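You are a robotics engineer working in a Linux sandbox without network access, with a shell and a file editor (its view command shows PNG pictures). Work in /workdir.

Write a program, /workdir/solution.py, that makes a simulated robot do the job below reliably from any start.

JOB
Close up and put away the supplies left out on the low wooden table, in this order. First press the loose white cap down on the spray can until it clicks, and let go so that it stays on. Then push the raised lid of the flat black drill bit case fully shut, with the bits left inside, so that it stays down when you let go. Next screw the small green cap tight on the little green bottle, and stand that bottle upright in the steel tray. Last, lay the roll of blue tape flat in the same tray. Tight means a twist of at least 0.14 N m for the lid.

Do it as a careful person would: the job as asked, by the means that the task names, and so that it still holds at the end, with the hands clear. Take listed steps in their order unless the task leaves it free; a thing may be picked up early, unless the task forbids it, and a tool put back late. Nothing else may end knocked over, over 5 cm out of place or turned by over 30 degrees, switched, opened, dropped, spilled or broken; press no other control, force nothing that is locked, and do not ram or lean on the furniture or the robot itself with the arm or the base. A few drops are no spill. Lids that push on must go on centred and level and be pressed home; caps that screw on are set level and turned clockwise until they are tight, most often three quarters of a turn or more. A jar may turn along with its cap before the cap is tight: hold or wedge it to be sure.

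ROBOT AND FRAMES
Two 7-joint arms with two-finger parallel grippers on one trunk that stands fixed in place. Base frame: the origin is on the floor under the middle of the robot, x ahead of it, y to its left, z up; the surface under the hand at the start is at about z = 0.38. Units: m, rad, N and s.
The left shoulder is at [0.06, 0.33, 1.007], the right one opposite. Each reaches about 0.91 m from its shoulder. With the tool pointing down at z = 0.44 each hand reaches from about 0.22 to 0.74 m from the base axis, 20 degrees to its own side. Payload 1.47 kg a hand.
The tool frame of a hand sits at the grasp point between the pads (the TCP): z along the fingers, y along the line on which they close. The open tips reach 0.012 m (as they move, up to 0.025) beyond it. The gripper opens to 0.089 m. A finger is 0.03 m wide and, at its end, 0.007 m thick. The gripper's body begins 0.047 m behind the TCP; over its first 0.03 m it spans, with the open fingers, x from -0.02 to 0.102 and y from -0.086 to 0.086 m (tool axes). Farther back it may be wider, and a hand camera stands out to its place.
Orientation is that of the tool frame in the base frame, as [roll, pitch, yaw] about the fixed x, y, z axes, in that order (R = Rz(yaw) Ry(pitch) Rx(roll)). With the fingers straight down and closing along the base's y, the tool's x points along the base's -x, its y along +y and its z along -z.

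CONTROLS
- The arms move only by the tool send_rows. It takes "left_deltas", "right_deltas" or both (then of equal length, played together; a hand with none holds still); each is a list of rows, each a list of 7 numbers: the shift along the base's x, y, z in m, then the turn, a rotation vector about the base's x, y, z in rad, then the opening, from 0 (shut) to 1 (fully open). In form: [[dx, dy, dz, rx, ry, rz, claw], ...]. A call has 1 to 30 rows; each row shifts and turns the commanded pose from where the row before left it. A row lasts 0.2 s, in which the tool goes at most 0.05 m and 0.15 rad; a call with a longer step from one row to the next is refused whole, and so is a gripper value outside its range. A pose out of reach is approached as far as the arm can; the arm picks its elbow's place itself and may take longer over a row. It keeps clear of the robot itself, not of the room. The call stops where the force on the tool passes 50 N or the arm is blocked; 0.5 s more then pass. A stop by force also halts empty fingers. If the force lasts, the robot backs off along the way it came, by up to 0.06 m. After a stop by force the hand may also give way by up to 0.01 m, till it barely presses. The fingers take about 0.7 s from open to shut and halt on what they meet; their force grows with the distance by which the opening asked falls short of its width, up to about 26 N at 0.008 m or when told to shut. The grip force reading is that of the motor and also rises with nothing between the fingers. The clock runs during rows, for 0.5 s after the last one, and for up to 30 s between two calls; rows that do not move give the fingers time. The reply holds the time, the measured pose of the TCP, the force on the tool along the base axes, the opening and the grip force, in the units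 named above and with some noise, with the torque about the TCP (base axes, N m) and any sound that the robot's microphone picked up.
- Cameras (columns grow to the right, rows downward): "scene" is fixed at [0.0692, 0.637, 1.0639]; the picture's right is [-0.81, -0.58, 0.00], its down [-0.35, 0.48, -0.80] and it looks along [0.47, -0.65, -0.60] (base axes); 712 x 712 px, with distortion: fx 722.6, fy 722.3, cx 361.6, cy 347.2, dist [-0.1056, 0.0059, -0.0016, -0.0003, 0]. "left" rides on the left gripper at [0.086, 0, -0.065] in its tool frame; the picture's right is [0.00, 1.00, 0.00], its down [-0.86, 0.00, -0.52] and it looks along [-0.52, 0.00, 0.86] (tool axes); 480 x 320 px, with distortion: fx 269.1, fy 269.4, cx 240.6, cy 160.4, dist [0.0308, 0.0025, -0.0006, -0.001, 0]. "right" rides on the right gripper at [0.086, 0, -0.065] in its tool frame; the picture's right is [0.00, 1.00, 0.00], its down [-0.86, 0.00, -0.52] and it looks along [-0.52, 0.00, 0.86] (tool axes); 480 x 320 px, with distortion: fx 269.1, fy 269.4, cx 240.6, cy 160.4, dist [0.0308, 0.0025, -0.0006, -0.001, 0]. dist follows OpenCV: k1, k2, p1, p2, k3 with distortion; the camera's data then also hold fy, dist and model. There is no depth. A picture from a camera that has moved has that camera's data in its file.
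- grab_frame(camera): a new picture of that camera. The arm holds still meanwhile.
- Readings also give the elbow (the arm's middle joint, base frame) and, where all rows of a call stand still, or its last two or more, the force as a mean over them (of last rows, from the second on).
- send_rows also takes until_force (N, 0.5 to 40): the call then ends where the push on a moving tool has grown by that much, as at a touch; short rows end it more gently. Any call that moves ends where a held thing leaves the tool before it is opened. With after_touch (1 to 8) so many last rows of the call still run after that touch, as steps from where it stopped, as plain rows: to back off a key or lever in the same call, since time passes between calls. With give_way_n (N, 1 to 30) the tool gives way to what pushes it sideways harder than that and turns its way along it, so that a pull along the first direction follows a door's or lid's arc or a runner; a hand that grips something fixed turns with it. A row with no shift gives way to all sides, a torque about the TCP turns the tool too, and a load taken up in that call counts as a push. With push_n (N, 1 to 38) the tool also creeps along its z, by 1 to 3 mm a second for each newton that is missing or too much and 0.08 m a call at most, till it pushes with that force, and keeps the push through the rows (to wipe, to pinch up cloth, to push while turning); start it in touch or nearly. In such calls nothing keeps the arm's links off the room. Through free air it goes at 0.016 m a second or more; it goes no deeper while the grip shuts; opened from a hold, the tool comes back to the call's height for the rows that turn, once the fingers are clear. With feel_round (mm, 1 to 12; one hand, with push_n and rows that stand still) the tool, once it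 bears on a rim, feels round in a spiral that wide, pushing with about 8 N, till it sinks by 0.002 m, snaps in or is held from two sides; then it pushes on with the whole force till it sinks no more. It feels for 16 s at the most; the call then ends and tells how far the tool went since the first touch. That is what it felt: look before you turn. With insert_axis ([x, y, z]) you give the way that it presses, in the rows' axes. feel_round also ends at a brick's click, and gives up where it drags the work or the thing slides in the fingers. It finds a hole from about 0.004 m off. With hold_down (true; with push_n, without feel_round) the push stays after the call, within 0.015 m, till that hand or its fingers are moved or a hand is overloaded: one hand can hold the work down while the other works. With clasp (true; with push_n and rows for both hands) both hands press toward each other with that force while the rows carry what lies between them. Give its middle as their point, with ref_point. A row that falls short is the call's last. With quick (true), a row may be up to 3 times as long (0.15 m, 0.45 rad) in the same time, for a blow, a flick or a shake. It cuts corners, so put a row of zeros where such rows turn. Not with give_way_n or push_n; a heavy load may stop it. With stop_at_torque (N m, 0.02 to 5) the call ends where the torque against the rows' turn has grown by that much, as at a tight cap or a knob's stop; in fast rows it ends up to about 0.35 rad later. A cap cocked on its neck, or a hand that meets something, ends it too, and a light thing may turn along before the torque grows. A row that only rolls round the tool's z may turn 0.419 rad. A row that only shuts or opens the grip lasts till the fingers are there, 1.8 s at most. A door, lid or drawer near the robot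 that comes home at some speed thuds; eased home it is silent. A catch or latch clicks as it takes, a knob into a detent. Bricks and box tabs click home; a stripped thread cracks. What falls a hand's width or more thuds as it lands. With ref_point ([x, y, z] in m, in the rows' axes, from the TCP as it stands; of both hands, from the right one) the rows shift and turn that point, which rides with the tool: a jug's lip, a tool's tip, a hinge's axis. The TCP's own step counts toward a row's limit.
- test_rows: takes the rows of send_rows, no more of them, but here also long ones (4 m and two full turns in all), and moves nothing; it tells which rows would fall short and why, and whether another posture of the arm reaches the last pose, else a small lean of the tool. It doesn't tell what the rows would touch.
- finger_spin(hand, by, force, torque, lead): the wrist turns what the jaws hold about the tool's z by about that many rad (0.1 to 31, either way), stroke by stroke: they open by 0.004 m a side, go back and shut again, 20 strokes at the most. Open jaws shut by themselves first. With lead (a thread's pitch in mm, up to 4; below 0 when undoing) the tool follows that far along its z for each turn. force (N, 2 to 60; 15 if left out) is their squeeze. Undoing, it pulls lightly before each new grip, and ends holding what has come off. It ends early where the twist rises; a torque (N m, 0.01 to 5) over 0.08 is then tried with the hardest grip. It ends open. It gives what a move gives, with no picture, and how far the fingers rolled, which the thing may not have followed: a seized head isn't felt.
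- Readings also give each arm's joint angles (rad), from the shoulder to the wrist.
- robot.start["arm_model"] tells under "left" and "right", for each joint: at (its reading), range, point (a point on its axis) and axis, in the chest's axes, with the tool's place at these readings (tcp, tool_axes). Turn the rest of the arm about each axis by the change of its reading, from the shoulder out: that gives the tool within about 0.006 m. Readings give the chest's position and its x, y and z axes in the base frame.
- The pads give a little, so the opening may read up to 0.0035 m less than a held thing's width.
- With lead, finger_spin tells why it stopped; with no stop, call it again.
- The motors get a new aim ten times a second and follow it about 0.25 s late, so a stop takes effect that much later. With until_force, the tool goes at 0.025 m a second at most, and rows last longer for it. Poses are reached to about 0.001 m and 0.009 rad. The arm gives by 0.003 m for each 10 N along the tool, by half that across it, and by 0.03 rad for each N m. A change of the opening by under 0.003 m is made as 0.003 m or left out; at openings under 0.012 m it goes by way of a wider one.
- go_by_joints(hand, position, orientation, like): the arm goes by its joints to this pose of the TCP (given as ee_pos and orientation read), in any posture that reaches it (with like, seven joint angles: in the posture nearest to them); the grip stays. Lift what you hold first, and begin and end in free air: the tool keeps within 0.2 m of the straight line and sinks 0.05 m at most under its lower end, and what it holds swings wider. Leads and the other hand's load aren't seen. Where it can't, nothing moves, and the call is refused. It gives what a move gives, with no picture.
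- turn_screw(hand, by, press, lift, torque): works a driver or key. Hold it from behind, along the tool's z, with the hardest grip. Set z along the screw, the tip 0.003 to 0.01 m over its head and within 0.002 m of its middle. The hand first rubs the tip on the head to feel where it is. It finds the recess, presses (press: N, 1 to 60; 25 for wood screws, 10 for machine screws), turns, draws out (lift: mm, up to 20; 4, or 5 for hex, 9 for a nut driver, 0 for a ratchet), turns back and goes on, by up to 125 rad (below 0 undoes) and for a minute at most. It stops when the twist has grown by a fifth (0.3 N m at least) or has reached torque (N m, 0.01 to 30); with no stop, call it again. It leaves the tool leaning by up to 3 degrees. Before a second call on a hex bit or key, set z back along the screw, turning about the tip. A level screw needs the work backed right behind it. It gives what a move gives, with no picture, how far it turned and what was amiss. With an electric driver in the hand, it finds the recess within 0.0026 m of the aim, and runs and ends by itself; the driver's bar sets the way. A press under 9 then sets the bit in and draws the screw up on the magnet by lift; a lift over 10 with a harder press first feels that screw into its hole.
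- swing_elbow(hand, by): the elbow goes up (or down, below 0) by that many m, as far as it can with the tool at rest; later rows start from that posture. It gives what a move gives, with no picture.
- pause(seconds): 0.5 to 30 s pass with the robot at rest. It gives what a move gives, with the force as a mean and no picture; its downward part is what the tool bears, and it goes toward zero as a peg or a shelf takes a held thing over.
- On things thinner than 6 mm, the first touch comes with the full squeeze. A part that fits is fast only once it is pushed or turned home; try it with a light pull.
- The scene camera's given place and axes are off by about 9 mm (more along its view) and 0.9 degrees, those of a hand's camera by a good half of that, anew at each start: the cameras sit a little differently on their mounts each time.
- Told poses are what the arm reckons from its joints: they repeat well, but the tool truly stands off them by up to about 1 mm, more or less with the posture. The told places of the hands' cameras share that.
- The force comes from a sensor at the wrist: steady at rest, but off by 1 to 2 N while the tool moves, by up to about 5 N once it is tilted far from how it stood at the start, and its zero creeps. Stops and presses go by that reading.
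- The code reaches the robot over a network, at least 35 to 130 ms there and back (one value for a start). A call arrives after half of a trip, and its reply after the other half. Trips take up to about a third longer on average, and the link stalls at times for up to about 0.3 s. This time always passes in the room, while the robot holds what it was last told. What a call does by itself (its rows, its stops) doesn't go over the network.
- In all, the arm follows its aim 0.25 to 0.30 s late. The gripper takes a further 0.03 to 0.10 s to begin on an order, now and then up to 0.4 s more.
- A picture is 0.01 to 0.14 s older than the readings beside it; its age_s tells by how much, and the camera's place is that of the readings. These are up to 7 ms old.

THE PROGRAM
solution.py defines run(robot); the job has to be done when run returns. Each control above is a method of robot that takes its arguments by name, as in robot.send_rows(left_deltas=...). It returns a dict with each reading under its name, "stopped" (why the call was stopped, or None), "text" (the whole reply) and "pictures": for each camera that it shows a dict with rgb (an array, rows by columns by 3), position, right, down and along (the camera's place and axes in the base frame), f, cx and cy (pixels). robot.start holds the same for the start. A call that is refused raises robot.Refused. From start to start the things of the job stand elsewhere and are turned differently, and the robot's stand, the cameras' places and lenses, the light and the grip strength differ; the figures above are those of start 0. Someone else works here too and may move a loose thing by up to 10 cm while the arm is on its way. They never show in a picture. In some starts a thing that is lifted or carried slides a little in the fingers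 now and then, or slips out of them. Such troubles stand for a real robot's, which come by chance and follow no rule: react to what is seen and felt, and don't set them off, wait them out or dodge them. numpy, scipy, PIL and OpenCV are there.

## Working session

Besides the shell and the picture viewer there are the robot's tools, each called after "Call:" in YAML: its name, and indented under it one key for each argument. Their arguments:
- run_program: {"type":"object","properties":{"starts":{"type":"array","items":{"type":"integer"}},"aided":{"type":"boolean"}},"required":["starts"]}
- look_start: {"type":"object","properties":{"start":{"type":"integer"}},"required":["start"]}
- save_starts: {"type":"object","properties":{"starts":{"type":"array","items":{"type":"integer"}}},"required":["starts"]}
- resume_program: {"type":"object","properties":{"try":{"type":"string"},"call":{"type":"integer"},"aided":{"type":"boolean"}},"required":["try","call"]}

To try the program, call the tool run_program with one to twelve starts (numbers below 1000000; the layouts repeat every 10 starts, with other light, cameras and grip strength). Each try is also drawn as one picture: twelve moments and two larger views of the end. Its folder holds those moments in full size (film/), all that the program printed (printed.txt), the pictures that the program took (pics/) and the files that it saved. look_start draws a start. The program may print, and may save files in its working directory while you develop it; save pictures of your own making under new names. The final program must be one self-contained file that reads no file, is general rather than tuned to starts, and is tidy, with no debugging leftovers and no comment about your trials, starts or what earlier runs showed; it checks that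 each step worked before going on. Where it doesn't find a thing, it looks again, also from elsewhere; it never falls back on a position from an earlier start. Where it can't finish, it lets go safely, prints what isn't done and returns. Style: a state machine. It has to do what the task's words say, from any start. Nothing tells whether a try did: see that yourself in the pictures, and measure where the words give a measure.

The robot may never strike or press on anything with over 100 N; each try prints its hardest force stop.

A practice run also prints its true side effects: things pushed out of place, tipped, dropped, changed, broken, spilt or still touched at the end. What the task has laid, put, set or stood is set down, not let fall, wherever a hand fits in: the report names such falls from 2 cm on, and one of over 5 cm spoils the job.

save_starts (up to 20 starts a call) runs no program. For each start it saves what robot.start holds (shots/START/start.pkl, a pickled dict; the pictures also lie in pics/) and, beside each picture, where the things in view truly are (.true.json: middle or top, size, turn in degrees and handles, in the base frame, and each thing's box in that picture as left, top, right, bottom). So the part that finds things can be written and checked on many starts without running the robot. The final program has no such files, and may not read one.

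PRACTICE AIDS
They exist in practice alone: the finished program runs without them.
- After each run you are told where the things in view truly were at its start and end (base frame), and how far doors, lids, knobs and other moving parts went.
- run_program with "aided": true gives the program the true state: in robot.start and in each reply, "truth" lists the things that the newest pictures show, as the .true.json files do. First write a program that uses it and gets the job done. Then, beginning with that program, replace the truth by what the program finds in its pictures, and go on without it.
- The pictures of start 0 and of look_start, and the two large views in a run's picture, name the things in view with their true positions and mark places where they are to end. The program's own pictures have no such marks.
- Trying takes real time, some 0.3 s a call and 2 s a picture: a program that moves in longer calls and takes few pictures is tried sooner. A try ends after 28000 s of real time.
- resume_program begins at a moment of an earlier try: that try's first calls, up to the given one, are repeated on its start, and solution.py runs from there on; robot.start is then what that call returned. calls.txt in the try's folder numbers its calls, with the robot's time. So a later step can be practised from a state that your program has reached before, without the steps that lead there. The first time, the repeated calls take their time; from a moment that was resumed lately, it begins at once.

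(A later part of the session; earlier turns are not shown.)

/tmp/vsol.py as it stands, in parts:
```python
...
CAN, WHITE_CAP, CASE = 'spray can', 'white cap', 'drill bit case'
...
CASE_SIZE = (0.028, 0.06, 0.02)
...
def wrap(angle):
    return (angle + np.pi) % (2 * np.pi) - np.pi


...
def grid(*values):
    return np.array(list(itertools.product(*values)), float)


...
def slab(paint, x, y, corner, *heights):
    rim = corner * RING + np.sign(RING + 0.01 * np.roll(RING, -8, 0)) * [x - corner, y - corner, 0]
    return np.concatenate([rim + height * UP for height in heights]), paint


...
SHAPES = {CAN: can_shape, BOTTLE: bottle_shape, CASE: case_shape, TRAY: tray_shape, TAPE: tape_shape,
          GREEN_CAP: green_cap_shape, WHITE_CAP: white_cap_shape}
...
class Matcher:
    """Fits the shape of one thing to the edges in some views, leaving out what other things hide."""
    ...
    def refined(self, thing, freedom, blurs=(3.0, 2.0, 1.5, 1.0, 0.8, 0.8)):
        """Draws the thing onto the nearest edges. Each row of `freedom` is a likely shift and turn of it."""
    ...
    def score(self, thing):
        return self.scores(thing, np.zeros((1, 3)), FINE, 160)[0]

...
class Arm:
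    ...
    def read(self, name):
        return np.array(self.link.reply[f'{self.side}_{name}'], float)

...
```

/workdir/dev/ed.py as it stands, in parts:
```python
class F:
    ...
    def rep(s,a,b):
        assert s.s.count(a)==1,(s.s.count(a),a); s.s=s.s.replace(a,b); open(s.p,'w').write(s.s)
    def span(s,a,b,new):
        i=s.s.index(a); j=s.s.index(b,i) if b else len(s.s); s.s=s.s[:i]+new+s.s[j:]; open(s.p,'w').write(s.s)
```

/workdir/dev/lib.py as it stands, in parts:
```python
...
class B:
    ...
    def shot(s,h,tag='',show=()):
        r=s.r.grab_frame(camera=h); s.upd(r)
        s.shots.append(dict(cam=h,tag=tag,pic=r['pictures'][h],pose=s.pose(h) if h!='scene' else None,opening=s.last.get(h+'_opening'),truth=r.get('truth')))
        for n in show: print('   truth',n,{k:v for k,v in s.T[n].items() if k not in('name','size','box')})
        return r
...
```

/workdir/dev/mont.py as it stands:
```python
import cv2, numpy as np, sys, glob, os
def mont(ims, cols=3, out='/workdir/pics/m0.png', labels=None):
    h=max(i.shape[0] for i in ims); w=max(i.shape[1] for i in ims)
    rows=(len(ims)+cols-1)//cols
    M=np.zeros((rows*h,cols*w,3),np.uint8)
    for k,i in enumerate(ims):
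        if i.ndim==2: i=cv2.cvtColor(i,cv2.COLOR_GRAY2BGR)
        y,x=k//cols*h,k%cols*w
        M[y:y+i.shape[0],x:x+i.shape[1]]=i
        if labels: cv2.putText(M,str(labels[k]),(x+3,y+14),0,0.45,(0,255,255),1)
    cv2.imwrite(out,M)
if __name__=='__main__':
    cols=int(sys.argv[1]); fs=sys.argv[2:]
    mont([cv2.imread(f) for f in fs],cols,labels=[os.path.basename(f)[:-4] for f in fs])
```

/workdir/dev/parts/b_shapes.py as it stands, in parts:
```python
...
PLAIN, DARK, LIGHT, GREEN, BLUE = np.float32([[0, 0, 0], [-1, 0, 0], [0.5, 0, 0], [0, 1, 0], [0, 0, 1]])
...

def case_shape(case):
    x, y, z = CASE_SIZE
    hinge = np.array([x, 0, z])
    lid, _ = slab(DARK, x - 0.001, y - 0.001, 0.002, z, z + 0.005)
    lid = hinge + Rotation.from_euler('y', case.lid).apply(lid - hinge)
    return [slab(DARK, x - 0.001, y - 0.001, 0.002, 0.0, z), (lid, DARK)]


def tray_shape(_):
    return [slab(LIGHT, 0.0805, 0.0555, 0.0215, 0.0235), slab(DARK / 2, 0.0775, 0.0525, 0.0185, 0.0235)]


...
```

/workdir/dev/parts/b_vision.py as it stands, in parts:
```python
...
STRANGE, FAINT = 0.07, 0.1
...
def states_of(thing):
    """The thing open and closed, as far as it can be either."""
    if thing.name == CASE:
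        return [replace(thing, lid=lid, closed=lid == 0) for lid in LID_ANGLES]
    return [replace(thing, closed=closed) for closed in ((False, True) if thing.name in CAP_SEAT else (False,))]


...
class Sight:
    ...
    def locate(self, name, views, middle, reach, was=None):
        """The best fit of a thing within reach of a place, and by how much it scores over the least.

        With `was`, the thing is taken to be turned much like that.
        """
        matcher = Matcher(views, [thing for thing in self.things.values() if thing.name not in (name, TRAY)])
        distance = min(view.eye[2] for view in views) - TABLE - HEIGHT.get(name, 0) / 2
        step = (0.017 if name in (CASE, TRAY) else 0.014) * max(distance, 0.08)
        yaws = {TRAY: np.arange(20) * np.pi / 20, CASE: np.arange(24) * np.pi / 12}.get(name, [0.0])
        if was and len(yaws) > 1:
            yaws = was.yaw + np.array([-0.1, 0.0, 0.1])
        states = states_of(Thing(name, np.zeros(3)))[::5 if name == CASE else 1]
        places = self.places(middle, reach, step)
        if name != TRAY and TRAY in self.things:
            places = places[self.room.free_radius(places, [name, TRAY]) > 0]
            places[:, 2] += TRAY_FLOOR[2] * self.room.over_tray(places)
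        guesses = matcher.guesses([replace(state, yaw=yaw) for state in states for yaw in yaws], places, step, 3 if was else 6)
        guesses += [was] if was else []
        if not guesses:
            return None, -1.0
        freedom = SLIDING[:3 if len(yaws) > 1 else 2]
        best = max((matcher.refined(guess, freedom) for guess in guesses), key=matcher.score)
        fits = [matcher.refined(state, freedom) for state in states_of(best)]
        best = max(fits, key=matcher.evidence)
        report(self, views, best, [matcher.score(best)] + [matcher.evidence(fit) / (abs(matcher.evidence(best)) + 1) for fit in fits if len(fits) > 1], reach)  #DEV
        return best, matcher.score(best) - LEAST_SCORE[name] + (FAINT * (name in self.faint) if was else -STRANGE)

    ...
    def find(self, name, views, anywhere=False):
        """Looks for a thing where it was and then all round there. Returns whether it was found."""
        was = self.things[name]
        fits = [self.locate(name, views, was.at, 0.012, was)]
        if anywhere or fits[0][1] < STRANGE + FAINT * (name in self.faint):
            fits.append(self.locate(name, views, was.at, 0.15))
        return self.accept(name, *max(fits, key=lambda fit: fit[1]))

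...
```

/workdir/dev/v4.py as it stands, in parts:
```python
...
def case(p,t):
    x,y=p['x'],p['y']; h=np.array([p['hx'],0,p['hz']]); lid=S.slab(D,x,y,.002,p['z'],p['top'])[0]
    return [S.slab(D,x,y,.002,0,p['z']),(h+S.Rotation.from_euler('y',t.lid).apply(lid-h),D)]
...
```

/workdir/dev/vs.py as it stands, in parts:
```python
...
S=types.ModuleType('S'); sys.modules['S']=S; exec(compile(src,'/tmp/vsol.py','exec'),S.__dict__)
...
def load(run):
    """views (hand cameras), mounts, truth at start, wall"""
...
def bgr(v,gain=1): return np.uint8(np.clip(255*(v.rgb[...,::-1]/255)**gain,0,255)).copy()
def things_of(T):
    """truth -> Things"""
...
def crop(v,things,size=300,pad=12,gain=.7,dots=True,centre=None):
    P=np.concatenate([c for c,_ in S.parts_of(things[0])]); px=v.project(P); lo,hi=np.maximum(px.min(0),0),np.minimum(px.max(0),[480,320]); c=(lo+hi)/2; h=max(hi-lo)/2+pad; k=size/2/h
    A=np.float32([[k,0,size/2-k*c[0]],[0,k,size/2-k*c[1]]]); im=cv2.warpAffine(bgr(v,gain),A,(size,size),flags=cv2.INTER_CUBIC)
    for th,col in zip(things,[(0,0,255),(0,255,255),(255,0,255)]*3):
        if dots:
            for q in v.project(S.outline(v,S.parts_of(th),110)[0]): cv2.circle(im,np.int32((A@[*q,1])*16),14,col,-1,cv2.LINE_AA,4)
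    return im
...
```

```bash
cd /workdir/dev; cat vs.py; cat v10.py; cat v15.py; cat parts/z_dev.py; cat mk.sh; cat see.sh; cat sum.sh; ls; ls ../tries 2>/dev/null | tail -5; ls ..
```

```text
"""dev helpers for vision"""
import pickle,sys,types,os,time,glob,numpy as np,cv2
from mont import mont
np.set_printoptions(precision=4,suppress=True,linewidth=200)
PARTS=[f for f in('a_head.py','b_camera.py','b_shapes.py','b_vision.py','c_motion.py','z_dev.py') if os.path.exists('/workdir/dev/parts/'+f)]
src=''.join(open('/workdir/dev/parts/'+f).read() for f in PARTS)
open('/tmp/vsol.py','w').write(src)
S=types.ModuleType('S'); sys.modules['S']=S; exec(compile(src,'/tmp/vsol.py','exec'),S.__dict__)
NAMES={'spray can':S.CAN,'empty oil bottle':S.BOTTLE,'insulating tape':S.TAPE,'parts tray':S.TRAY,'drill bit case':S.CASE}
def named(truth):
    return {((S.WHITE_CAP if t['size'][0]>.05 else S.GREEN_CAP) if t['name']=='lid' else NAMES.get(t['name'],t['name'])):t for t in truth}
def shots(run):
    d=f'/workdir/runs/{run}/'
    if os.path.exists(d+'shots.pkl'): return pickle.load(open(d+'shots.pkl','rb'))
    f=open(d+'shots.seq','rb'); out=[]
    while f.peek(1): out.append(pickle.load(f))
    return out
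def load(run):
    """views (hand cameras), mounts, truth at start, wall"""
    sh=shots(run); T={}
    if 'T' in sh[-1]: T=named(sh[-1]['T'].values()); sh=sh[:-1]
    else:
        for s in sh[:7][::-1]: T.update(named(s['truth'] or []))
    mounts={'left':np.zeros(6),'right':np.zeros(6)}; V=[]
    for s in sh:
        if s['cam']=='scene': continue
        v=S.View(s['pic'],mounts[s['cam']],S.finger_corners(np.array(s['pose'][0]),s['pose'][1],s.get('opening') or .0888)); v.shot=s; v.load=s.get('held') and S.Thing(**s['held']); v.cam=s['cam']; v.truth=named(s.get('truth') or []); V.append(v)
    A=-0.579; wall=T and (A,0.604+(np.array(T['drill bit case lid']['pivot'][:2])-[0.538,0.06])@S.heading(np.array(A))[:2])
    return V,mounts,T,wall
def bgr(v,gain=1): return np.uint8(np.clip(255*(v.rgb[...,::-1]/255)**gain,0,255)).copy()
def things_of(T):
    """truth -> Things"""
    out={}
    for n,t in T.items():
        if n not in S.SHAPES: continue
        th=S.Thing(n,np.array([*t['centre'][:2],max(t['foot_top_z'][0],S.TABLE) if n not in(S.TRAY,S.CASE) else S.TABLE]))
        if n==S.TRAY: th.yaw=np.radians(t['yaw'])
        if n==S.CASE: th.yaw=np.radians(t['yaw']+90); th.lid=np.radians(T['drill bit case lid']['now']); th.closed=th.lid<.03
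        out[n]=th
    for a,b in((S.CAN,S.WHITE_CAP),(S.BOTTLE,S.GREEN_CAP)):
        if a in out and b in out and S.apart(out[a].at,out[b].at)<.012 and abs(out[b].at[2]-out[a].at[2]-S.CAP_SEAT[a])<.006: out[a].closed=True; del out[b]
    return out
def job(run,cal=True):
    """calibrated views with cumulative truth things"""
    V,M,T,wall=load(run); f=f'/tmp/cal_{run}.pkl'
    if cal:
        if not os.path.exists(f):
            S.print=lambda *a:None
            S.calibrate([v for v in V if not v.shot.get('load')][:22],wall); pickle.dump(M,open(f,'wb')); del S.print
        for k,m in pickle.load(open(f,'rb')).items(): M[k][:]=m
        for v in V: v.sway=np.zeros(6)
    C=dict(T)
    for v in V: C.update(v.truth); v.things=things_of(C); v.T=dict(C)
    return V,M,T,wall
def crop(v,things,size=300,pad=12,gain=.7,dots=True,centre=None):
    P=np.concatenate([c for c,_ in S.parts_of(things[0])]); px=v.project(P); lo,hi=np.maximum(px.min(0),0),np.minimum(px.max(0),[480,320]); c=(lo+hi)/2; h=max(hi-lo)/2+pad; k=size/2/h
    A=np.float32([[k,0,size/2-k*c[0]],[0,k,size/2-k*c[1]]]); im=cv2.warpAffine(bgr(v,gain),A,(size,size),flags=cv2.INTER_CUBIC)
    for th,col in zip(things,[(0,0,255),(0,255,255),(255,0,255)]*3):
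        if dots:
            for q in v.project(S.outline(v,S.parts_of(th),110)[0]): cv2.circle(im,np.int32((A@[*q,1])*16),14,col,-1,cv2.LINE_AA,4)
    return im
JOBS=[f'021_start{k}' for k in (20,21,26,27,28,29)]+[f'020_start{k}' for k in (25,)]+[f'018_start{k}' for k in (22,23,24)]+[f'015_start{k}' for k in (0,1,2,3,4,6,7,8,9)]+['014_start5']
def others(v,n): return [t for k,t in v.things.items() if k not in(n,S.TRAY)]
"""local find on close-ups"""
from vs import *
from dataclasses import replace
import collections
rng=np.random.default_rng(0); R=collections.defaultdict(list); S.report=lambda *a:None
bad=[]
for run in JOBS:
    V,M,T,wall=job(run)
    for k,v in enumerate(V):
        if k<6: continue
        tcp=np.array(v.shot['pose'][0]); held=v.shot.get('load')
        c=[n for n,t in v.things.items() if n!=held and n in v.truth and S.apart(t.at,tcp)<(.075 if n in(S.TRAY,S.CASE) else .03) and not(held==S.BOTTLE and n==S.GREEN_CAP)]
        if held and held in v.truth:
            t=v.truth[held]; A=v.shot['pose'][1]
            v.load=S.Thing(held,np.array(t['centre'])-S.UP*t['size'][2]/2,yaw=np.arctan2(-A[0,1],A[1,1]),closed=held==S.BOTTLE and v.things[held].closed)
        for n in c:
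            if len(sys.argv)>1 and sys.argv[1] not in n: continue
            room=S.Room(); room.wall=wall; room.things.update({a:b for a,b in v.things.items() if a!=held}); s=S.Sight(None,room)
            t=v.things[n]; was=replace(t,at=t.at+[*rng.normal(0,.002,2),0])
            th,sc=s.locate(n,[v],was.at,.012,was)
            e=1000*S.apart(th.at,t.at); key=n+(' closed' if t.closed else '')+(' hold '+held if held else '')+(' low' if tcp[2]-t.at[2]-S.HEIGHT.get(n,.02)<.025 else '')
            R[key].append((sc,e,th.closed!=t.closed))
            if e>2.5 or th.closed!=t.closed: bad.append((v,th,t,f'{run} {k} {sc:.2f} {e:.1f} {th.closed}'))
for k,r in sorted(R.items()):
    r=np.array(r); print(f'{k:34s} n {len(r):3d} score min/10/50 {np.percentile(r[:,0],[0,10,50]).round(2)} err 50/90/max {np.percentile(r[:,1],[50,90,100]).round(1)} wrong state {int(r[:,2].sum())}')
if bad: mont([crop(v,[a,b]) for v,a,b,l in bad[:20]],5,labels=[b[3] for b in bad])
from vs import *
import copy
def fake(v0,pose):
    A=S.tool_axes(pose); pic=dict(v0.shot['pic']); R0=v0.shot['pose'][1]; p0=np.array(v0.shot['pose'][0])
    pic['position']=pose[:3]+A@(R0.T@(np.array(pic['position'])-p0))
    for k in('right','down','along'): pic[k]=A@R0.T@np.array(pic[k])
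    return S.View(pic,np.zeros(6),S.finger_corners(pose[:3],A,.0888))
def cover(V,P,h):
    c=[]
    for v in V:
        pts=P[:,None]+np.array([[x,y,z] for x,y in((.022,0),(-.022,0),(0,.022),(0,-.022)) for z in(0,h/2,h)])
        c.append(S.sample(v.clear,v.project(pts)).mean(1))
    return np.array(c)
ims=[]
for k in range(50,60):
    V,M,T,wall=load(f'026_start{k}'); V=V[:6]; n=S.heading(np.array(wall[0])); t=S.heading(np.array(wall[0]+np.pi/2)); piv=np.array(T['drill bit case lid']['pivot'])
    ss,dd=np.meshgrid(np.arange(.24,-.5,-.02),np.arange(.04,.41,.02)); P=n*(wall[1]-dd.ravel()[:,None])+t*(piv@t+ss.ravel()[:,None])+S.UP*.38
    row=[]
    for extra in eval(sys.argv[1]):
        W=V+[fake(V[0],S.pose_of(np.array([x,y,.74]),S.bearing(side,np.array([x,y,0]))+S.OUTWARD[side]*tw,ti)) for side,x,y,tw,ti in extra]
        c=(cover(W,P,.128)**2).sum(0).reshape(ss.shape)
        im=cv2.applyColorMap(np.uint8(np.clip(c/3,0,1)*255),cv2.COLORMAP_JET); im=cv2.resize(im,None,fx=6,fy=5,interpolation=0); cv2.putText(im,'%d min %.1f'%(k,c.min()),(60,50),0,.45,(255,255,255)); row.append(cv2.copyMakeBorder(im,2,2,2,2,0))
    ims.append(np.hstack(row))
cv2.imwrite('/workdir/pics/m0.png',np.vstack(ims))


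STD=('time','left_ee','left_ori','left_con','left_tor','left_ope','left_fin','left_joint ','left_elb','right_ee','right_ori','right_con','right_tor','right_ope','right_fin','right_joint ','right_elb','chest','left joints','right joints')
np.set_printoptions(precision=4, suppress=True, linewidth=200)
def trace(link, control, a):
    l = link.reply; h = a.get('hand') or ('left' if 'left_deltas' in a else 'right')
    extra = [x[:150] for x in l['text'].split('\n') if not x.startswith(STD + ('stops so', 'left_mean', 'right_mean'))]
    R = Rotation.from_euler('xyz', l[h+'_orientation']).as_matrix()
    print('   ', h[0], l['time'], l[h+'_ee_pos'], 'yaw %.2f tilt %.2f' % (np.arctan2(-R[0,1], R[1,1]), np.arccos(-R[2,2])), 'F', l[h+'_contact_force'], 'Tz', l[h+'_torque'][2], 'o', l[h+'_opening'], 'q', np.round(l[h+'_joint angles'], 1).tolist(), *extra)
ONLY_SURVEY = False
import pickle
SHOTS, TRUE = [], {}
TNAMES = {'spray can': CAN, 'empty oil bottle': BOTTLE, 'insulating tape': TAPE, 'parts tray': TRAY}
def record(sight, arm, r):
    SHOTS.append(dict(cam=arm.side, pic=r['pictures'][arm.side], truth=r.get('truth'), pose=(arm.pose[:3], arm.axes), opening=float(arm.read('opening')), load=arm.load and arm.load.name, held=arm.load and vars(arm.load.held(arm)), tag='', mount=sight.mounts[arm.side].copy(), known={n: dict(vars(t)) for n, t in sight.things.items()}))
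    pickle.dump(SHOTS[-1], open('shots.seq', 'ab'))
    print('    look', len(SHOTS) - 1)
    for t in r.get('truth') or []:
        n = (WHITE_CAP if max(t['size']) > 0.04 else GREEN_CAP) if t['name'] == 'lid' else TNAMES.get(t['name'], t['name'])
        if n in RADIUS and n in TRUE and (apart(t['centre'], TRUE[n]['centre']) > 0.004 and not (arm.load and arm.load.name == n) or abs(t['tilt'] - TRUE[n]['tilt']) > 1): print('    truth', n, t['centre'], 'tilt', t['tilt'])
        TRUE[n] = t
def report(sight, views, best, scores, reach):
    t = TRUE.get(best.name)
    print('    SEE', best.name, 'reach', reach, best.at, 'yaw %.2f' % best.yaw * (best.name in (CASE, TRAY)), 'closed' * best.closed, np.round(scores, 2), '' if t is None else 'err %s' % np.round(1000 * (best.at - t['centre'])[:2], 1))
def report_load(sight, arm, view, seen):
    held = view.load; t = TRUE.get(held.name); R = turned(arm.pose[3])
    print('    HELD', held.name, *(['unseen'] if not seen else ['%.2f' % seen.score, np.round(1000 * (seen.at - held.at) @ R, 1), 'lean %.2f' % (seen.axis @ R[:, 0])]), '' if t is None else 'true %s tilt %s' % (np.round(1000 * (t['centre'] - held.at - UP * t['size'][2] / 2) @ R, 1), t['tilt']))
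# mock summary
OMP_NUM_THREADS=1 python3 mock.py $1 $2 2>&1 | sed -E 's/ [0-9]+\.[0-9]+(r[0-9]+)?//g; s/setback \(note\) swing dev//' | cut -c1-130 | head -60
# outliers in what was seen
cd /workdir/runs; for d in $1_start*; do echo "== $d"; python3 - $d/log.txt <<'P'
import sys,re,numpy as np
st='';mins={}
for i,l in enumerate(open(sys.argv[1]),1):
    if l[0]!=' ': st=l.strip()
    m=re.search(r'SEE (.*) reach (\S+) .*?\[(0\.\d*|-0\.\d*).*?\] err \[(.*)\]',re.sub(r'(reach \S+) \[.*?\]',r'\1',l))
    if m:
        e=np.array(m[4].split(),float)
        if np.hypot(*e)>(3.5 if m[2]=='0.65' else 2.5) and not(st=='check' and 'cap' in m[1]) or m[2]=='0.15': print(i,st,l.strip()[:150])
    m=re.search(r'HELD .*\[(.*)\] lean (.*) true \[(.*)\]',l)
    if m:
        a,b=np.array(m[1].split(),float),np.array(m[3].split(),float)
        if np.abs(a-b).max()>2.2 or np.abs(b).max()>3 and not('bottle' in l and st=='stage bottle' and -7<b[2]<-3 and abs(b[0])<3): print(i,st,l.strip())
    if re.search('setback|unseen|MOVED|leant|not done|is done|lowered False',l) or 'lowered' in l and abs(float(l.split()[-1]))>2.5: print(i,st,l.strip()[:200])
P
done
for d in /workdir/runs/$1_start*; do echo "== $(basename $d)"; grep -n "setback\|not done\|MOVED\|is done\|unseen\|leant\|FALLEN\|height off" $d/log.txt | cut -c1-220; done
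__pycache__
build.sh
ds.py
ed.py
emu.py
geo.py
hold_map.py
kin.py
lay.py
lib.py
log.sh
mk.sh
mock.py
mont.py
parts
see.sh
showhold.py
stats.py
sum.sh
t1.py
t10.py
t11.py
t12.py
t13.py
t14.py
t15.py
t16.py
t17.py
t2.py
t3.py
t4.py
t5.py
t6.py
t7.py
t8.py
t9.py
v0.py
v1.py
v10.py
v11.py
v12.py
v13.py
v14.py
v15.py
v2.py
v3.py
v4.py
v5.py
v6.py
v7.py
v8.py
v9.py
vs.py
__pycache__
dev
pics
runs
shots
solution.py
start0
```

```bash
cd /workdir/dev; for k in 53 46 52 50; do echo == $k; awk '/^shut case/{f=1} f&&/^(stage|recover)/{exit} f' ../runs/026_start$k/log.txt | grep -v "^    [lr] " | cut -c1-170 | head -24; done; cat > v16.py <<'E'
from vs import *
ims=[];labs=[]
for run in sys.argv[1:]:
    L=open(f'/workdir/runs/{run}/log.txt').read().split('shut case\n')[1]
    import re
    ks=[int(x) for x in re.findall(r'look (\d+)',L)][:2]
    V,M,T,wall=load(run)
    for k in ks: ims.append(bgr(V[k],.7)); labs.append(f'{run} {k}')
mont(ims,4,labels=labs)
E
python3 v16.py 026_start53 026_start46 026_start52 026_start50 026_start51 026_start54 2>&1 | head
```

```text
== 53
shut case
    try drill bit case left cost 0.39 [ 0.5083  0.1102  0.4298 -0.      0.    ]
    look 14
    SEE drill bit case reach 0.012 [0.5083 0.1121 0.38  ] yaw 0.01  [ 0.49  0.77  0.54 -0.16  0.06 -0.05  1.    0.57] err [-1.7  2.1]
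    SEE drill bit case reach 0.15 [0.5077 0.1119 0.38  ] yaw 3.14  [ 0.63  0.84  0.15 -0.05  0.5   0.99  1.    0.98] err [-2.3  1.9]
    MOVED drill bit case [0.5097 0.1102 0.38  ] [0.5077 0.1119 0.38  ]
    try drill bit case left cost 0.32 [ 0.5092  0.1119  0.4298 -0.      0.    ]
    look 15
    SEE drill bit case reach 0.012 [0.5106 0.1115 0.38  ] yaw 3.13  [0.52 0.98 0.62 0.29 0.17 0.11 0.88 1.  ] err [0.6 1.5]
    look 16
    SEE drill bit case reach 0.012 [0.5108 0.1108 0.38  ] yaw 3.15 closed [ 0.56  1.    0.48  0.22  0.25  0.99  0.59 -0.08] err [0.8 0.8]
== 46
shut case
    try drill bit case left cost 0.65 [ 0.5092  0.0101  0.4298 -0.      0.    ]
    look 14
    SEE drill bit case reach 0.012 [0.5088 0.0128 0.38  ] yaw -0.00  [ 0.49  0.86  0.47  0.15 -0.27  0.1   1.    0.47] err [-1.2  2.8]
    SEE drill bit case reach 0.15 [0.5082 0.0126 0.38  ] yaw 3.14  [0.64 0.89 0.33 0.2  0.2  1.   0.98 0.99] err [-1.8  2.6]
    MOVED drill bit case [0.5106 0.0101 0.38  ] [0.5082 0.0126 0.38  ]
    try drill bit case left cost 0.52 [ 0.5097  0.0126  0.4298 -0.      0.    ]
    look 15
    SEE drill bit case reach 0.012 [0.5122 0.0113 0.38  ] yaw 3.14 closed [0.59 1.   0.6  0.32 0.08 0.08 0.58 0.59] err [2.2 1.3]
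    look 16
    SEE drill bit case reach 0.012 [0.511  0.0109 0.38  ] yaw 3.14 closed [ 0.64  1.    0.32  0.14  0.22  0.65  0.28 -0.23] err [1.  0.9]
== 52
shut case
    try drill bit case left cost 0.65 [ 0.5555  0.0596  0.4317 -0.      0.15  ]
    look 20
    SEE drill bit case reach 0.012 [0.5585 0.0618 0.38  ] yaw 0.00  [ 0.47  0.87  0.63 -0.2  -0.93 -0.1   1.    0.51] err [-1.5  1.8]
    SEE drill bit case reach 0.15 [0.5585 0.0618 0.38  ] yaw 3.14  [ 0.62  0.91 -0.44  0.86  0.72  1.    0.99  0.98] err [-1.5  1.8]
    MOVED drill bit case [0.5606 0.0596 0.38  ] [0.5585 0.0618 0.38  ]
    try drill bit case left cost 0.48 [ 0.56    0.0618  0.4298 -0.      0.    ]
    look 21
    SEE drill bit case reach 0.012 [0.5547 0.0607 0.38  ] yaw 3.12 closed [ 0.5   0.99 -0.7  -0.97 -0.86  0.27  0.02  0.59] err [-5.3  0.7]
    SEE drill bit case reach 0.15 [0.5615 0.0604 0.38  ] yaw -0.00  [0.78 0.34 0.07 0.27 0.38 0.42 1.   0.51] err [1.5 0.4]
    MOVED drill bit case [0.5585 0.0618 0.38  ] [0.5615 0.0604 0.38  ]
    try drill bit case left cost 0.57 [ 0.5564  0.0604  0.4317 -0.      0.15  ]
    look 22
    SEE drill bit case reach 0.012 [0.5588 0.0622 0.38  ] yaw -0.00  [ 0.46  0.95  0.7   0.04 -0.78  0.02  1.    0.48] err [-1.2  2.2]
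    SEE drill bit case reach 0.15 [0.5587 0.0619 0.38  ] yaw 3.14  [ 0.62  0.91 -0.21  0.78  0.68  0.92  1.    0.95] err [-1.3  1.9]
    MOVED drill bit case [0.5615 0.0604 0.38  ] [0.5587 0.0619 0.38  ]
    try drill bit case left cost 0.49 [ 0.5602  0.0619  0.4298 -0.      0.    ]
    look 23
    SEE drill bit case reach 0.012 [0.5619 0.0609 0.38  ] yaw 3.14 closed [ 0.54  1.    0.64  0.32  0.17 -0.13  0.86  0.93] err [1.9 0.9]
    look 24
    SEE drill bit case reach 0.012 [0.5603 0.0615 0.38  ] yaw 3.14  [ 0.52  0.93  0.39  0.26 -0.18  1.    0.51 -0.15] err [0.3 1.5]
  setback: the lid of the case is not down
== 50
shut case
    try drill bit case left cost 0.52 [ 0.5089  0.0103  0.4298 -0.      0.    ]
    look 14
    SEE drill bit case reach 0.012 [0.5093 0.0109 0.38  ] yaw 0.01  [ 0.56  0.47  0.36 -0.41 -0.23  0.02  1.    0.36] err [-0.7  0.9]
    look 15
    SEE drill bit case reach 0.012 [0.5125 0.0093 0.38  ] yaw 0.00 closed [ 0.78  1.    0.55  0.41  0.27  0.29  0.19 -0.05] err [0.5 0.3]
```

View /workdir/pics/m0.png

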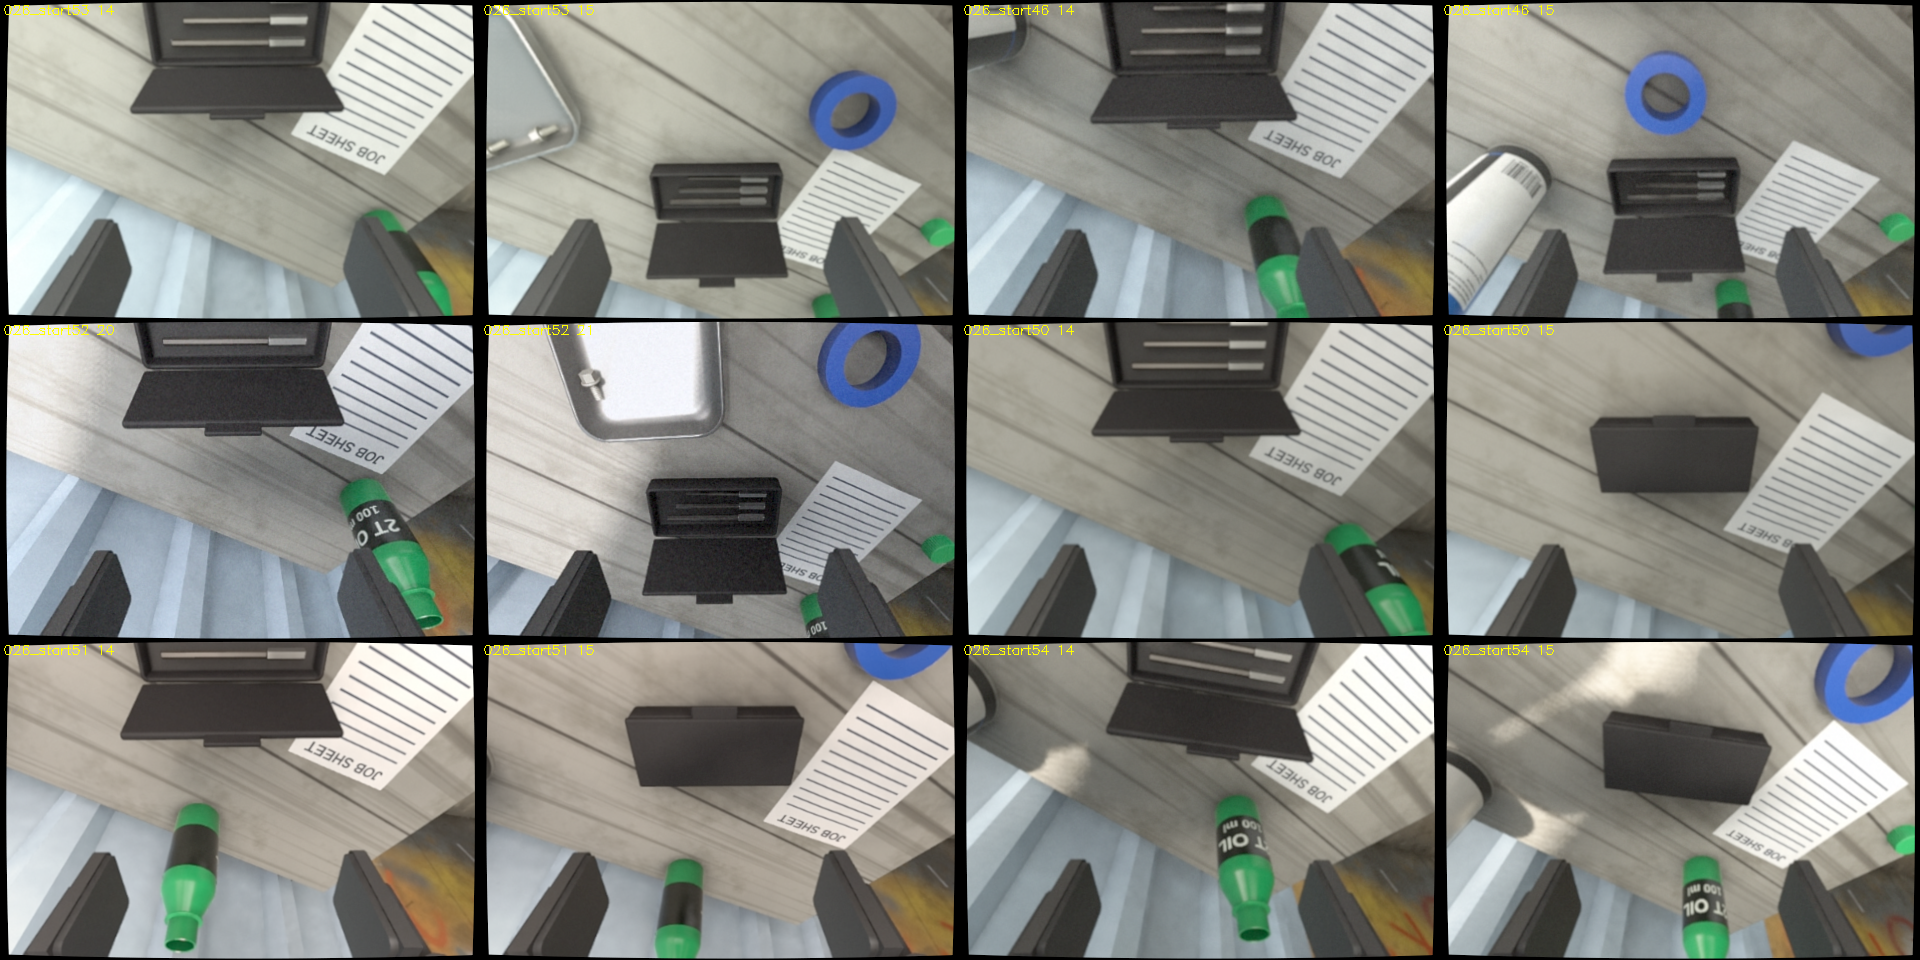

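```bash
cd /workdir/dev; cat > v17.py <<'E'
from vs import *
import re
ims=[];labs=[]
for run in sys.argv[1:]:
    L=open(f'/workdir/runs/{run}/log.txt').read().split('shut case\n')[1]
    ks=[int(x) for x in re.findall(r'look (\d+)',L)][:2]
    V,M,T,wall=load(run)
    C=dict(T)
    for i,v in enumerate(V):
        C.update(v.truth)
        if i in ks:
            v.mount=v.shot['mount']; t=things_of(C)[S.CASE]
            if i==ks[0]: print(C['drill bit case'],C['drill bit case lid'])
            ims.append(crop(v,[t],size=480)); labs.append(f'{run} {i}')
mont(ims,4,labels=labs)
E
python3 v17.py 026_start53 026_start52 026_start50 026_start51 2>&1 | head -3
```

```text
{'name': 'drill bit case', 'centre': [0.51, 0.11, 0.39], 'size': [0.12, 0.056, 0.02], 'yaw': -90.0, 'tilt': 0, 'foot_top_z': [0.38, 0.4]} {'name': 'drill bit case lid', 'centre': [0.545, 0.11, 0.428], 'handles': [[0.551, 0.11, 0.46]], 'moves': 'turns', 'axis': [0.0, 1.0, 0.0], 'pivot': [0.538, 0.11, 0.4], 'now': 100.0, 'shut_open': [0.0, 120.0]}
{'name': 'drill bit case', 'centre': [0.56, 0.06, 0.39], 'size': [0.12, 0.056, 0.02], 'yaw': -90.0, 'tilt': 0, 'foot_top_z': [0.38, 0.4]} {'name': 'drill bit case lid', 'centre': [0.595, 0.06, 0.428], 'handles': [[0.601, 0.06, 0.46]], 'moves': 'turns', 'axis': [0.0, 1.0, 0.0], 'pivot': [0.588, 0.06, 0.4], 'now': 100.0, 'shut_open': [0.0, 120.0]}
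{'name': 'drill bit case', 'centre': [0.51, 0.01, 0.39], 'size': [0.12, 0.056, 0.02], 'yaw': -90.0, 'tilt': 0, 'foot_top_z': [0.38, 0.4]} {'name': 'drill bit case lid', 'centre': [0.545, 0.01, 0.428], 'handles': [[0.551, 0.01, 0.46]], 'moves': 'turns', 'axis': [0.0, 1.0, 0.0], 'pivot': [0.538, 0.01, 0.4], 'now': 100.0, 'shut_open': [0.0, 120.0]}
```

View /workdir/pics/m0.png

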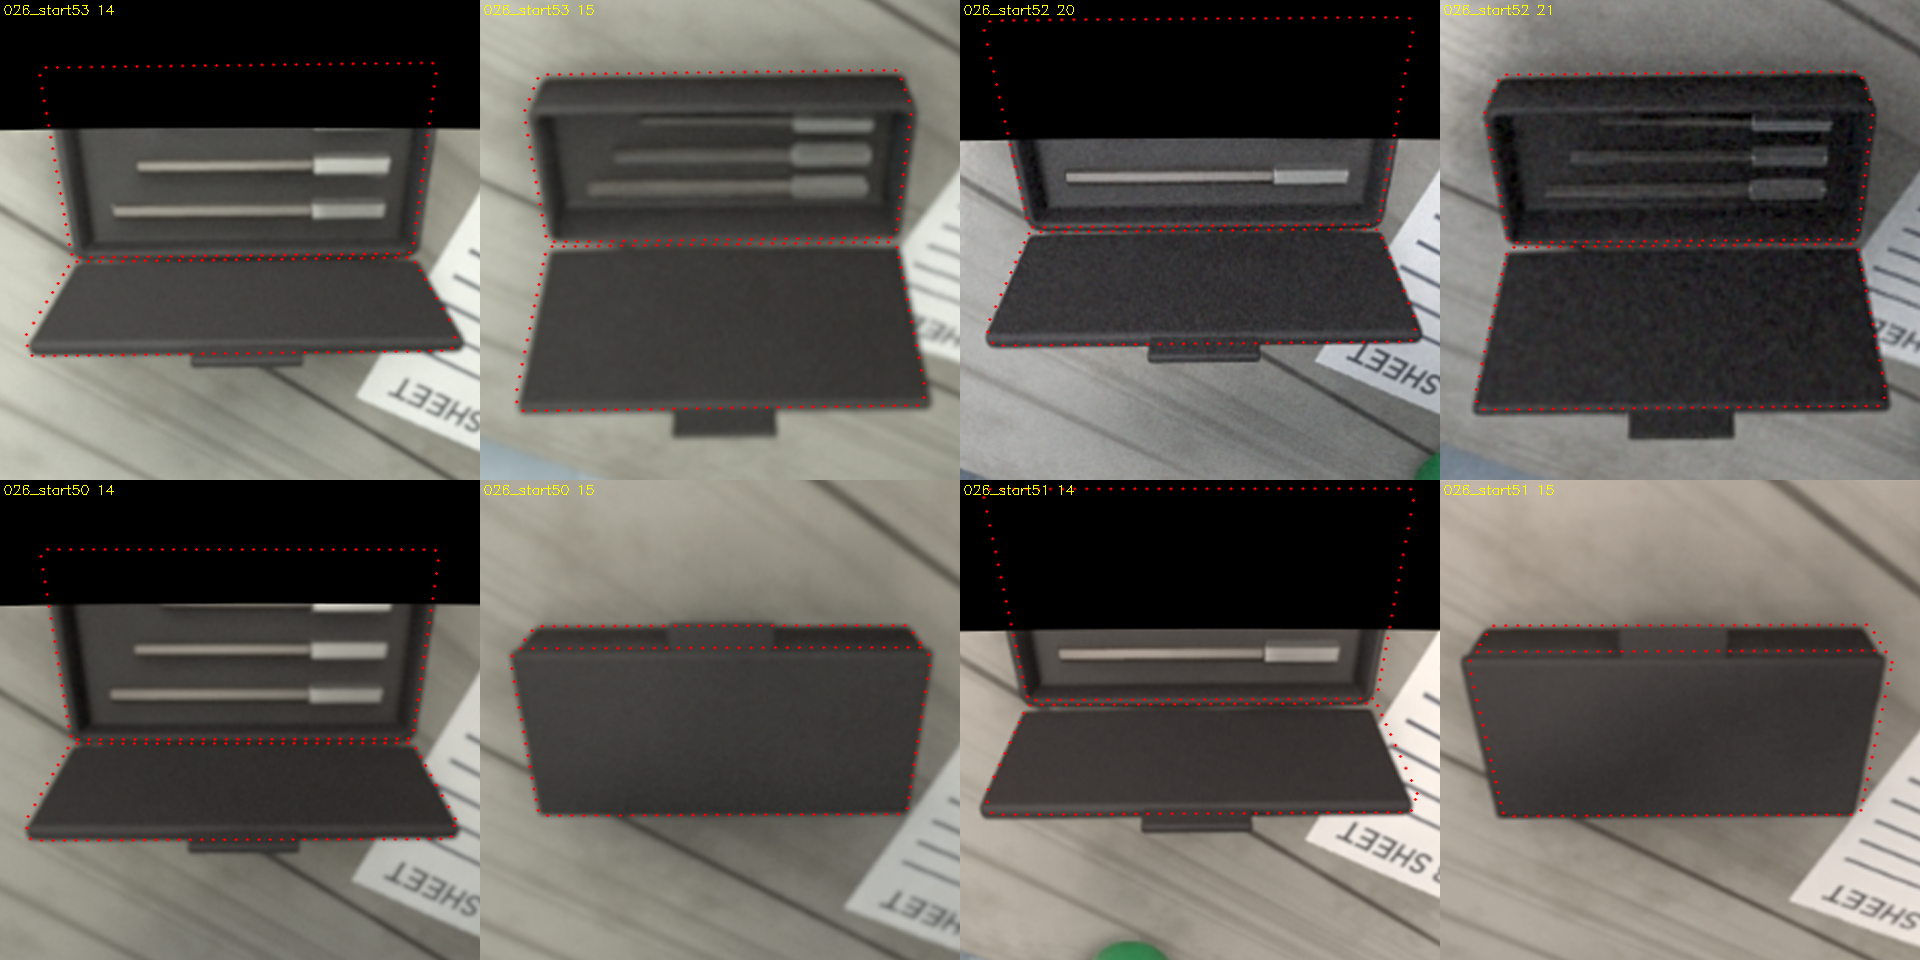

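```bash
cd /workdir/dev; cat > v18.py <<'E'
from vs import *
from dataclasses import replace
import re
from scipy.spatial.transform import Rotation
data=[]
for run in [f'026_start{k}' for k in (50,51,52,53,54,55,56,57,58,59,43,46)]+[f'025_start{k}' for k in (40,41,42,44,45,47,48,49)]:
    L=open(f'/workdir/runs/{run}/log.txt').read().split('shut case\n')[1]
    ks=[int(x) for x in re.findall(r'look (\d+)',L)][:2]
    V,M,T,wall=load(run); C=dict(T)
    for i,v in enumerate(V):
        C.update(v.truth)
        if i in ks:
            v.mount=v.shot['mount']; data.append((S.Matcher([v],[]),things_of(C)[S.CASE]))
P=dict(bx=.027,by=.059,bz=.02,lx0=-.027,lx1=.027,ly=.059,z0=.02,z1=.025,tx=-.035,ty=.015,t0=.021,t1=.024,tab=1)
def shape(case):
    p=P; hinge=np.array([.028,0,.02]); R=Rotation.from_euler('y',case.lid)
    lid=S.slab(S.DARK,(p['lx1']-p['lx0'])/2,p['ly'],.002,p['z0'],p['z1'])[0]+[(p['lx1']+p['lx0'])/2,0,0]
    tab=S.grid([p['tx'],-.027],[-p['ty'],p['ty']],[p['t0'],p['t1']])
    return [S.slab(S.DARK,p['bx'],p['by'],.002,0,p['bz'])]+[(hinge+R.apply(tab-hinge),S.DARK)]*p['tab']+[(hinge+R.apply(lid-hinge),S.DARK)]
S.SHAPES[S.CASE]=shape
def refit(): return [m.refined(t,S.SLIDING) for m,t in data]
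def sc(F): return np.array([m.score(f) for (m,_),f in zip(data,F)])
op=np.array([not t.closed for _,t in data])
P['tab']=0; s=sc(refit()); print('no tab',s[op].mean(),s[op].min(),s[~op].mean())
P['tab']=1
for it in range(4):
    F=refit(); s=sc(F); print(it,s[op].mean(),s[op].min(),s[~op].mean(),{k:round(v,4) for k,v in P.items()})
    for k in P:
        if k=='tab': continue
        v0=P[k]; r=[]
        for d in (-.001,-.0005,0,.0005,.001):
            P[k]=v0+d; r.append((sc(F).mean(),P[k]))
        P[k]=max(r)[1]
E
python3 v18.py 2>&1 | head
```

```text
no tab 0.6032561094981412 0.5107721346561039 0.7385899833530576
0 0.6262678596109068 0.526610601515997 0.7542821893058334 {'bx': 0.027, 'by': 0.059, 'bz': 0.02, 'lx0': -0.027, 'lx1': 0.027, 'ly': 0.059, 'z0': 0.02, 'z1': 0.025, 'tx': -0.035, 'ty': 0.015, 't0': 0.021, 't1': 0.024, 'tab': 1}
1 0.7298255370543233 0.660328140528379 0.7670376161589721 {'bx': 0.0275, 'by': 0.059, 'bz': 0.0195, 'lx0': -0.027, 'lx1': 0.027, 'ly': 0.059, 'z0': 0.02, 'z1': 0.025, 'tx': -0.0355, 'ty': 0.0145, 't0': 0.021, 't1': 0.024, 'tab': 1}
2 0.7296015716206563 0.6593506836806328 0.7673581028535232 {'bx': 0.0275, 'by': 0.059, 'bz': 0.0195, 'lx0': -0.027, 'lx1': 0.027, 'ly': 0.059, 'z0': 0.02, 'z1': 0.025, 'tx': -0.0355, 'ty': 0.0145, 't0': 0.0205, 't1': 0.024, 'tab': 1}
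3 0.7298255370543233 0.660328140528379 0.7670376161589721 {'bx': 0.0275, 'by': 0.059, 'bz': 0.0195, 'lx0': -0.027, 'lx1': 0.027, 'ly': 0.059, 'z0': 0.02, 'z1': 0.025, 'tx': -0.0355, 'ty': 0.0145, 't0': 0.021, 't1': 0.024, 'tab': 1}
```

```bash
cd /workdir/dev; cat > /tmp/e.py <<'E'
import sys; sys.path.insert(0,'/workdir/dev')
from ed import F
f=F('b_shapes.py')
f.span("def case_shape","def tray_shape",'''def case_shape(case):
    hinge, swing = np.multiply(CASE_SIZE, [1, 0, 1]), Rotation.from_euler('y', case.lid)
    tab = grid([-0.0355, -0.027], [-0.0145, 0.0145], [0.021, 0.024])
    lid, _ = slab(DARK, 0.027, 0.059, 0.002, 0.02, 0.025)
    return [slab(DARK, 0.0275, 0.059, 0.002, 0.0, 0.0195)] + [(hinge + swing.apply(part - hinge), DARK) for part in (tab, lid)]


''')
f=F('b_vision.py')
f.rep("""        fits = [matcher.refined(state, freedom) for state in states_of(best)]
""","""        flips = (0.0, np.pi) if name == CASE else (0.0,)
        fits = [matcher.refined(replace(state, yaw=wrap(state.yaw + flip)), freedom) for flip in flips for state in states_of(best)]
""")
f.rep("""        if anywhere or fits[0][1] < STRANGE + FAINT * (name in self.faint):
            fits.append(self.locate(name, views, was.at, 0.15))
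""","""        if anywhere or fits[0][1] < STRANGE + FAINT * (name in self.faint):
            fits.append(self.locate(name, views, was.at, 0.15))
""")
E
cat ed.py; python3 /tmp/e.py; grep -n "def case_shape" -A 12 parts/b_shapes.py; grep -h "lowered\|^shut case" -A0 ../runs/026_start50/log.txt | head -3; for k in 50 51 54 55 56 57 58 59 43; do awk '/^shut case/{f=1} f&&/^(stage|recover)/{exit} f' ../runs/026_start$k/log.txt | grep "^    [lr] " | tail -9 | cut -c1-60,100-260 | grep -i "stop\|thud" | cut -c1-220; done
```

```text
class F:
    def __init__(s,n): s.p='/workdir/dev/parts/'+n; s.s=open(s.p).read()
    def rep(s,a,b):
        assert s.s.count(a)==1,(s.s.count(a),a); s.s=s.s.replace(a,b); open(s.p,'w').write(s.s)
    def span(s,a,b,new):
        i=s.s.index(a); j=s.s.index(b,i) if b else len(s.s); s.s=s.s[:i]+new+s.s[j:]; open(s.p,'w').write(s.s)
47:def case_shape(case):
48-    hinge, swing = np.multiply(CASE_SIZE, [1, 0, 1]), Rotation.from_euler('y', case.lid)
49-    tab = grid([-0.0355, -0.027], [-0.0145, 0.0145], [0.021, 0.024])
50-    lid, _ = slab(DARK, 0.027, 0.059, 0.002, 0.02, 0.025)
51-    return [slab(DARK, 0.0275, 0.059, 0.002, 0.0, 0.0195)] + [(hinge + swing.apply(part - hinge), DARK) for part in (tab, lid)]
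52-
53-
54-def tray_shape(_):
55-    return [slab(LIGHT, 0.0805, 0.0555, 0.0215, 0.0235), slab(DARK / 2, 0.0775, 0.0525, 0.0185, 0.0235)]
56-
57-
58-SHAPES = {CAN: can_shape, BOTTLE: bottle_shape, CASE: case_shape, TRAY: tray_shape, TAPE: tape_shape,
59-          GREEN_CAP: green_cap_shape, WHITE_CAP: white_cap_shape}
    lowered True height -1.4
--
shut case
    l 132.1 [0.5083, 0.0105, 0.4293] yaw -0.00 tilt 0.00 F [5, 0.1, 1.3, -0.4, 0.3, -2.3] heard: thud stopped in row 4 (left hand): the force on the tool changed by as much as was asked; the commanded pose now lies on th
    l 122.5 [0.506, 0.0067, 0.4323] yaw -0.00 tilt 0.14 F [-.5, -0.0, 1.4, -0.5, 0.2, -2.0] heard: thud stopped in row 4 (left hand): the force on the tool changed by as much as was asked; the commanded pose now lies on 
    r 132.3 [0.5016, 0.0587, 0.4314] yaw 0.15 tilt 0.14 F [0, 0.1, 1.2, -0.6, 0.3, -2.1] heard: thud stopped in row 4 (right hand): the force on the tool changed by as much as was asked; the commanded pose now lies on th
    l 124.1 [0.5054, 0.0953, 0.4297] yaw 0.90 tilt 0.00 F [-, 0.1, 1.6, -0.4, 0.2, -1.5] heard: thud stopped in row 4 (left hand): the force on the tool changed by as much as was asked; the commanded pose now lies on the
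    l 120.9 [0.5078, 0.0099, 0.4299] yaw -0.01 tilt 0.01 F [1.5, 0.2, 1.3, -0.5, 0.4, -2.2] heard: thud stopped in row 4 (left hand): the force on the tool changed by as much as was asked; the commanded pose now lies on 
    l 130.8 [0.5067, 0.1105, 0.43] yaw -0.00 tilt 0.00 F [0. 0.1, 1.6, -0.7, 0.2, -2.2] heard: thud stopped in row 4 (left hand): the force on the tool changed by as much as was asked; the commanded pose now lies on the 
    r 119.5 [0.5068, -0.1828, 0.4334] yaw -1.20 tilt 0.30 F  1.4, 0.0, 1.6, -1.2, 0.4, -0.5] heard: thud stopped in row 4 (right hand): the force on the tool changed by as much as was asked; the commanded pose now lies o
    l 122.8 [0.5085, 0.0112, 0.4288] yaw 0.00 tilt 0.00 F [-.5, 0.1, 1.3, -0.4, 0.3, -2.3] heard: thud stopped in row 4 (left hand): the force on the tool changed by as much as was asked; the commanded pose now lies on t
    l 118.0 [0.5063, 0.1099, 0.4298] yaw -0.00 tilt 0.01 F [4, 0.1, 1.6, -0.4, 0.2, -2.4] heard: thud stopped in row 4 (left hand): the force on the tool changed by as much as was asked; the commanded pose now lies on th
```

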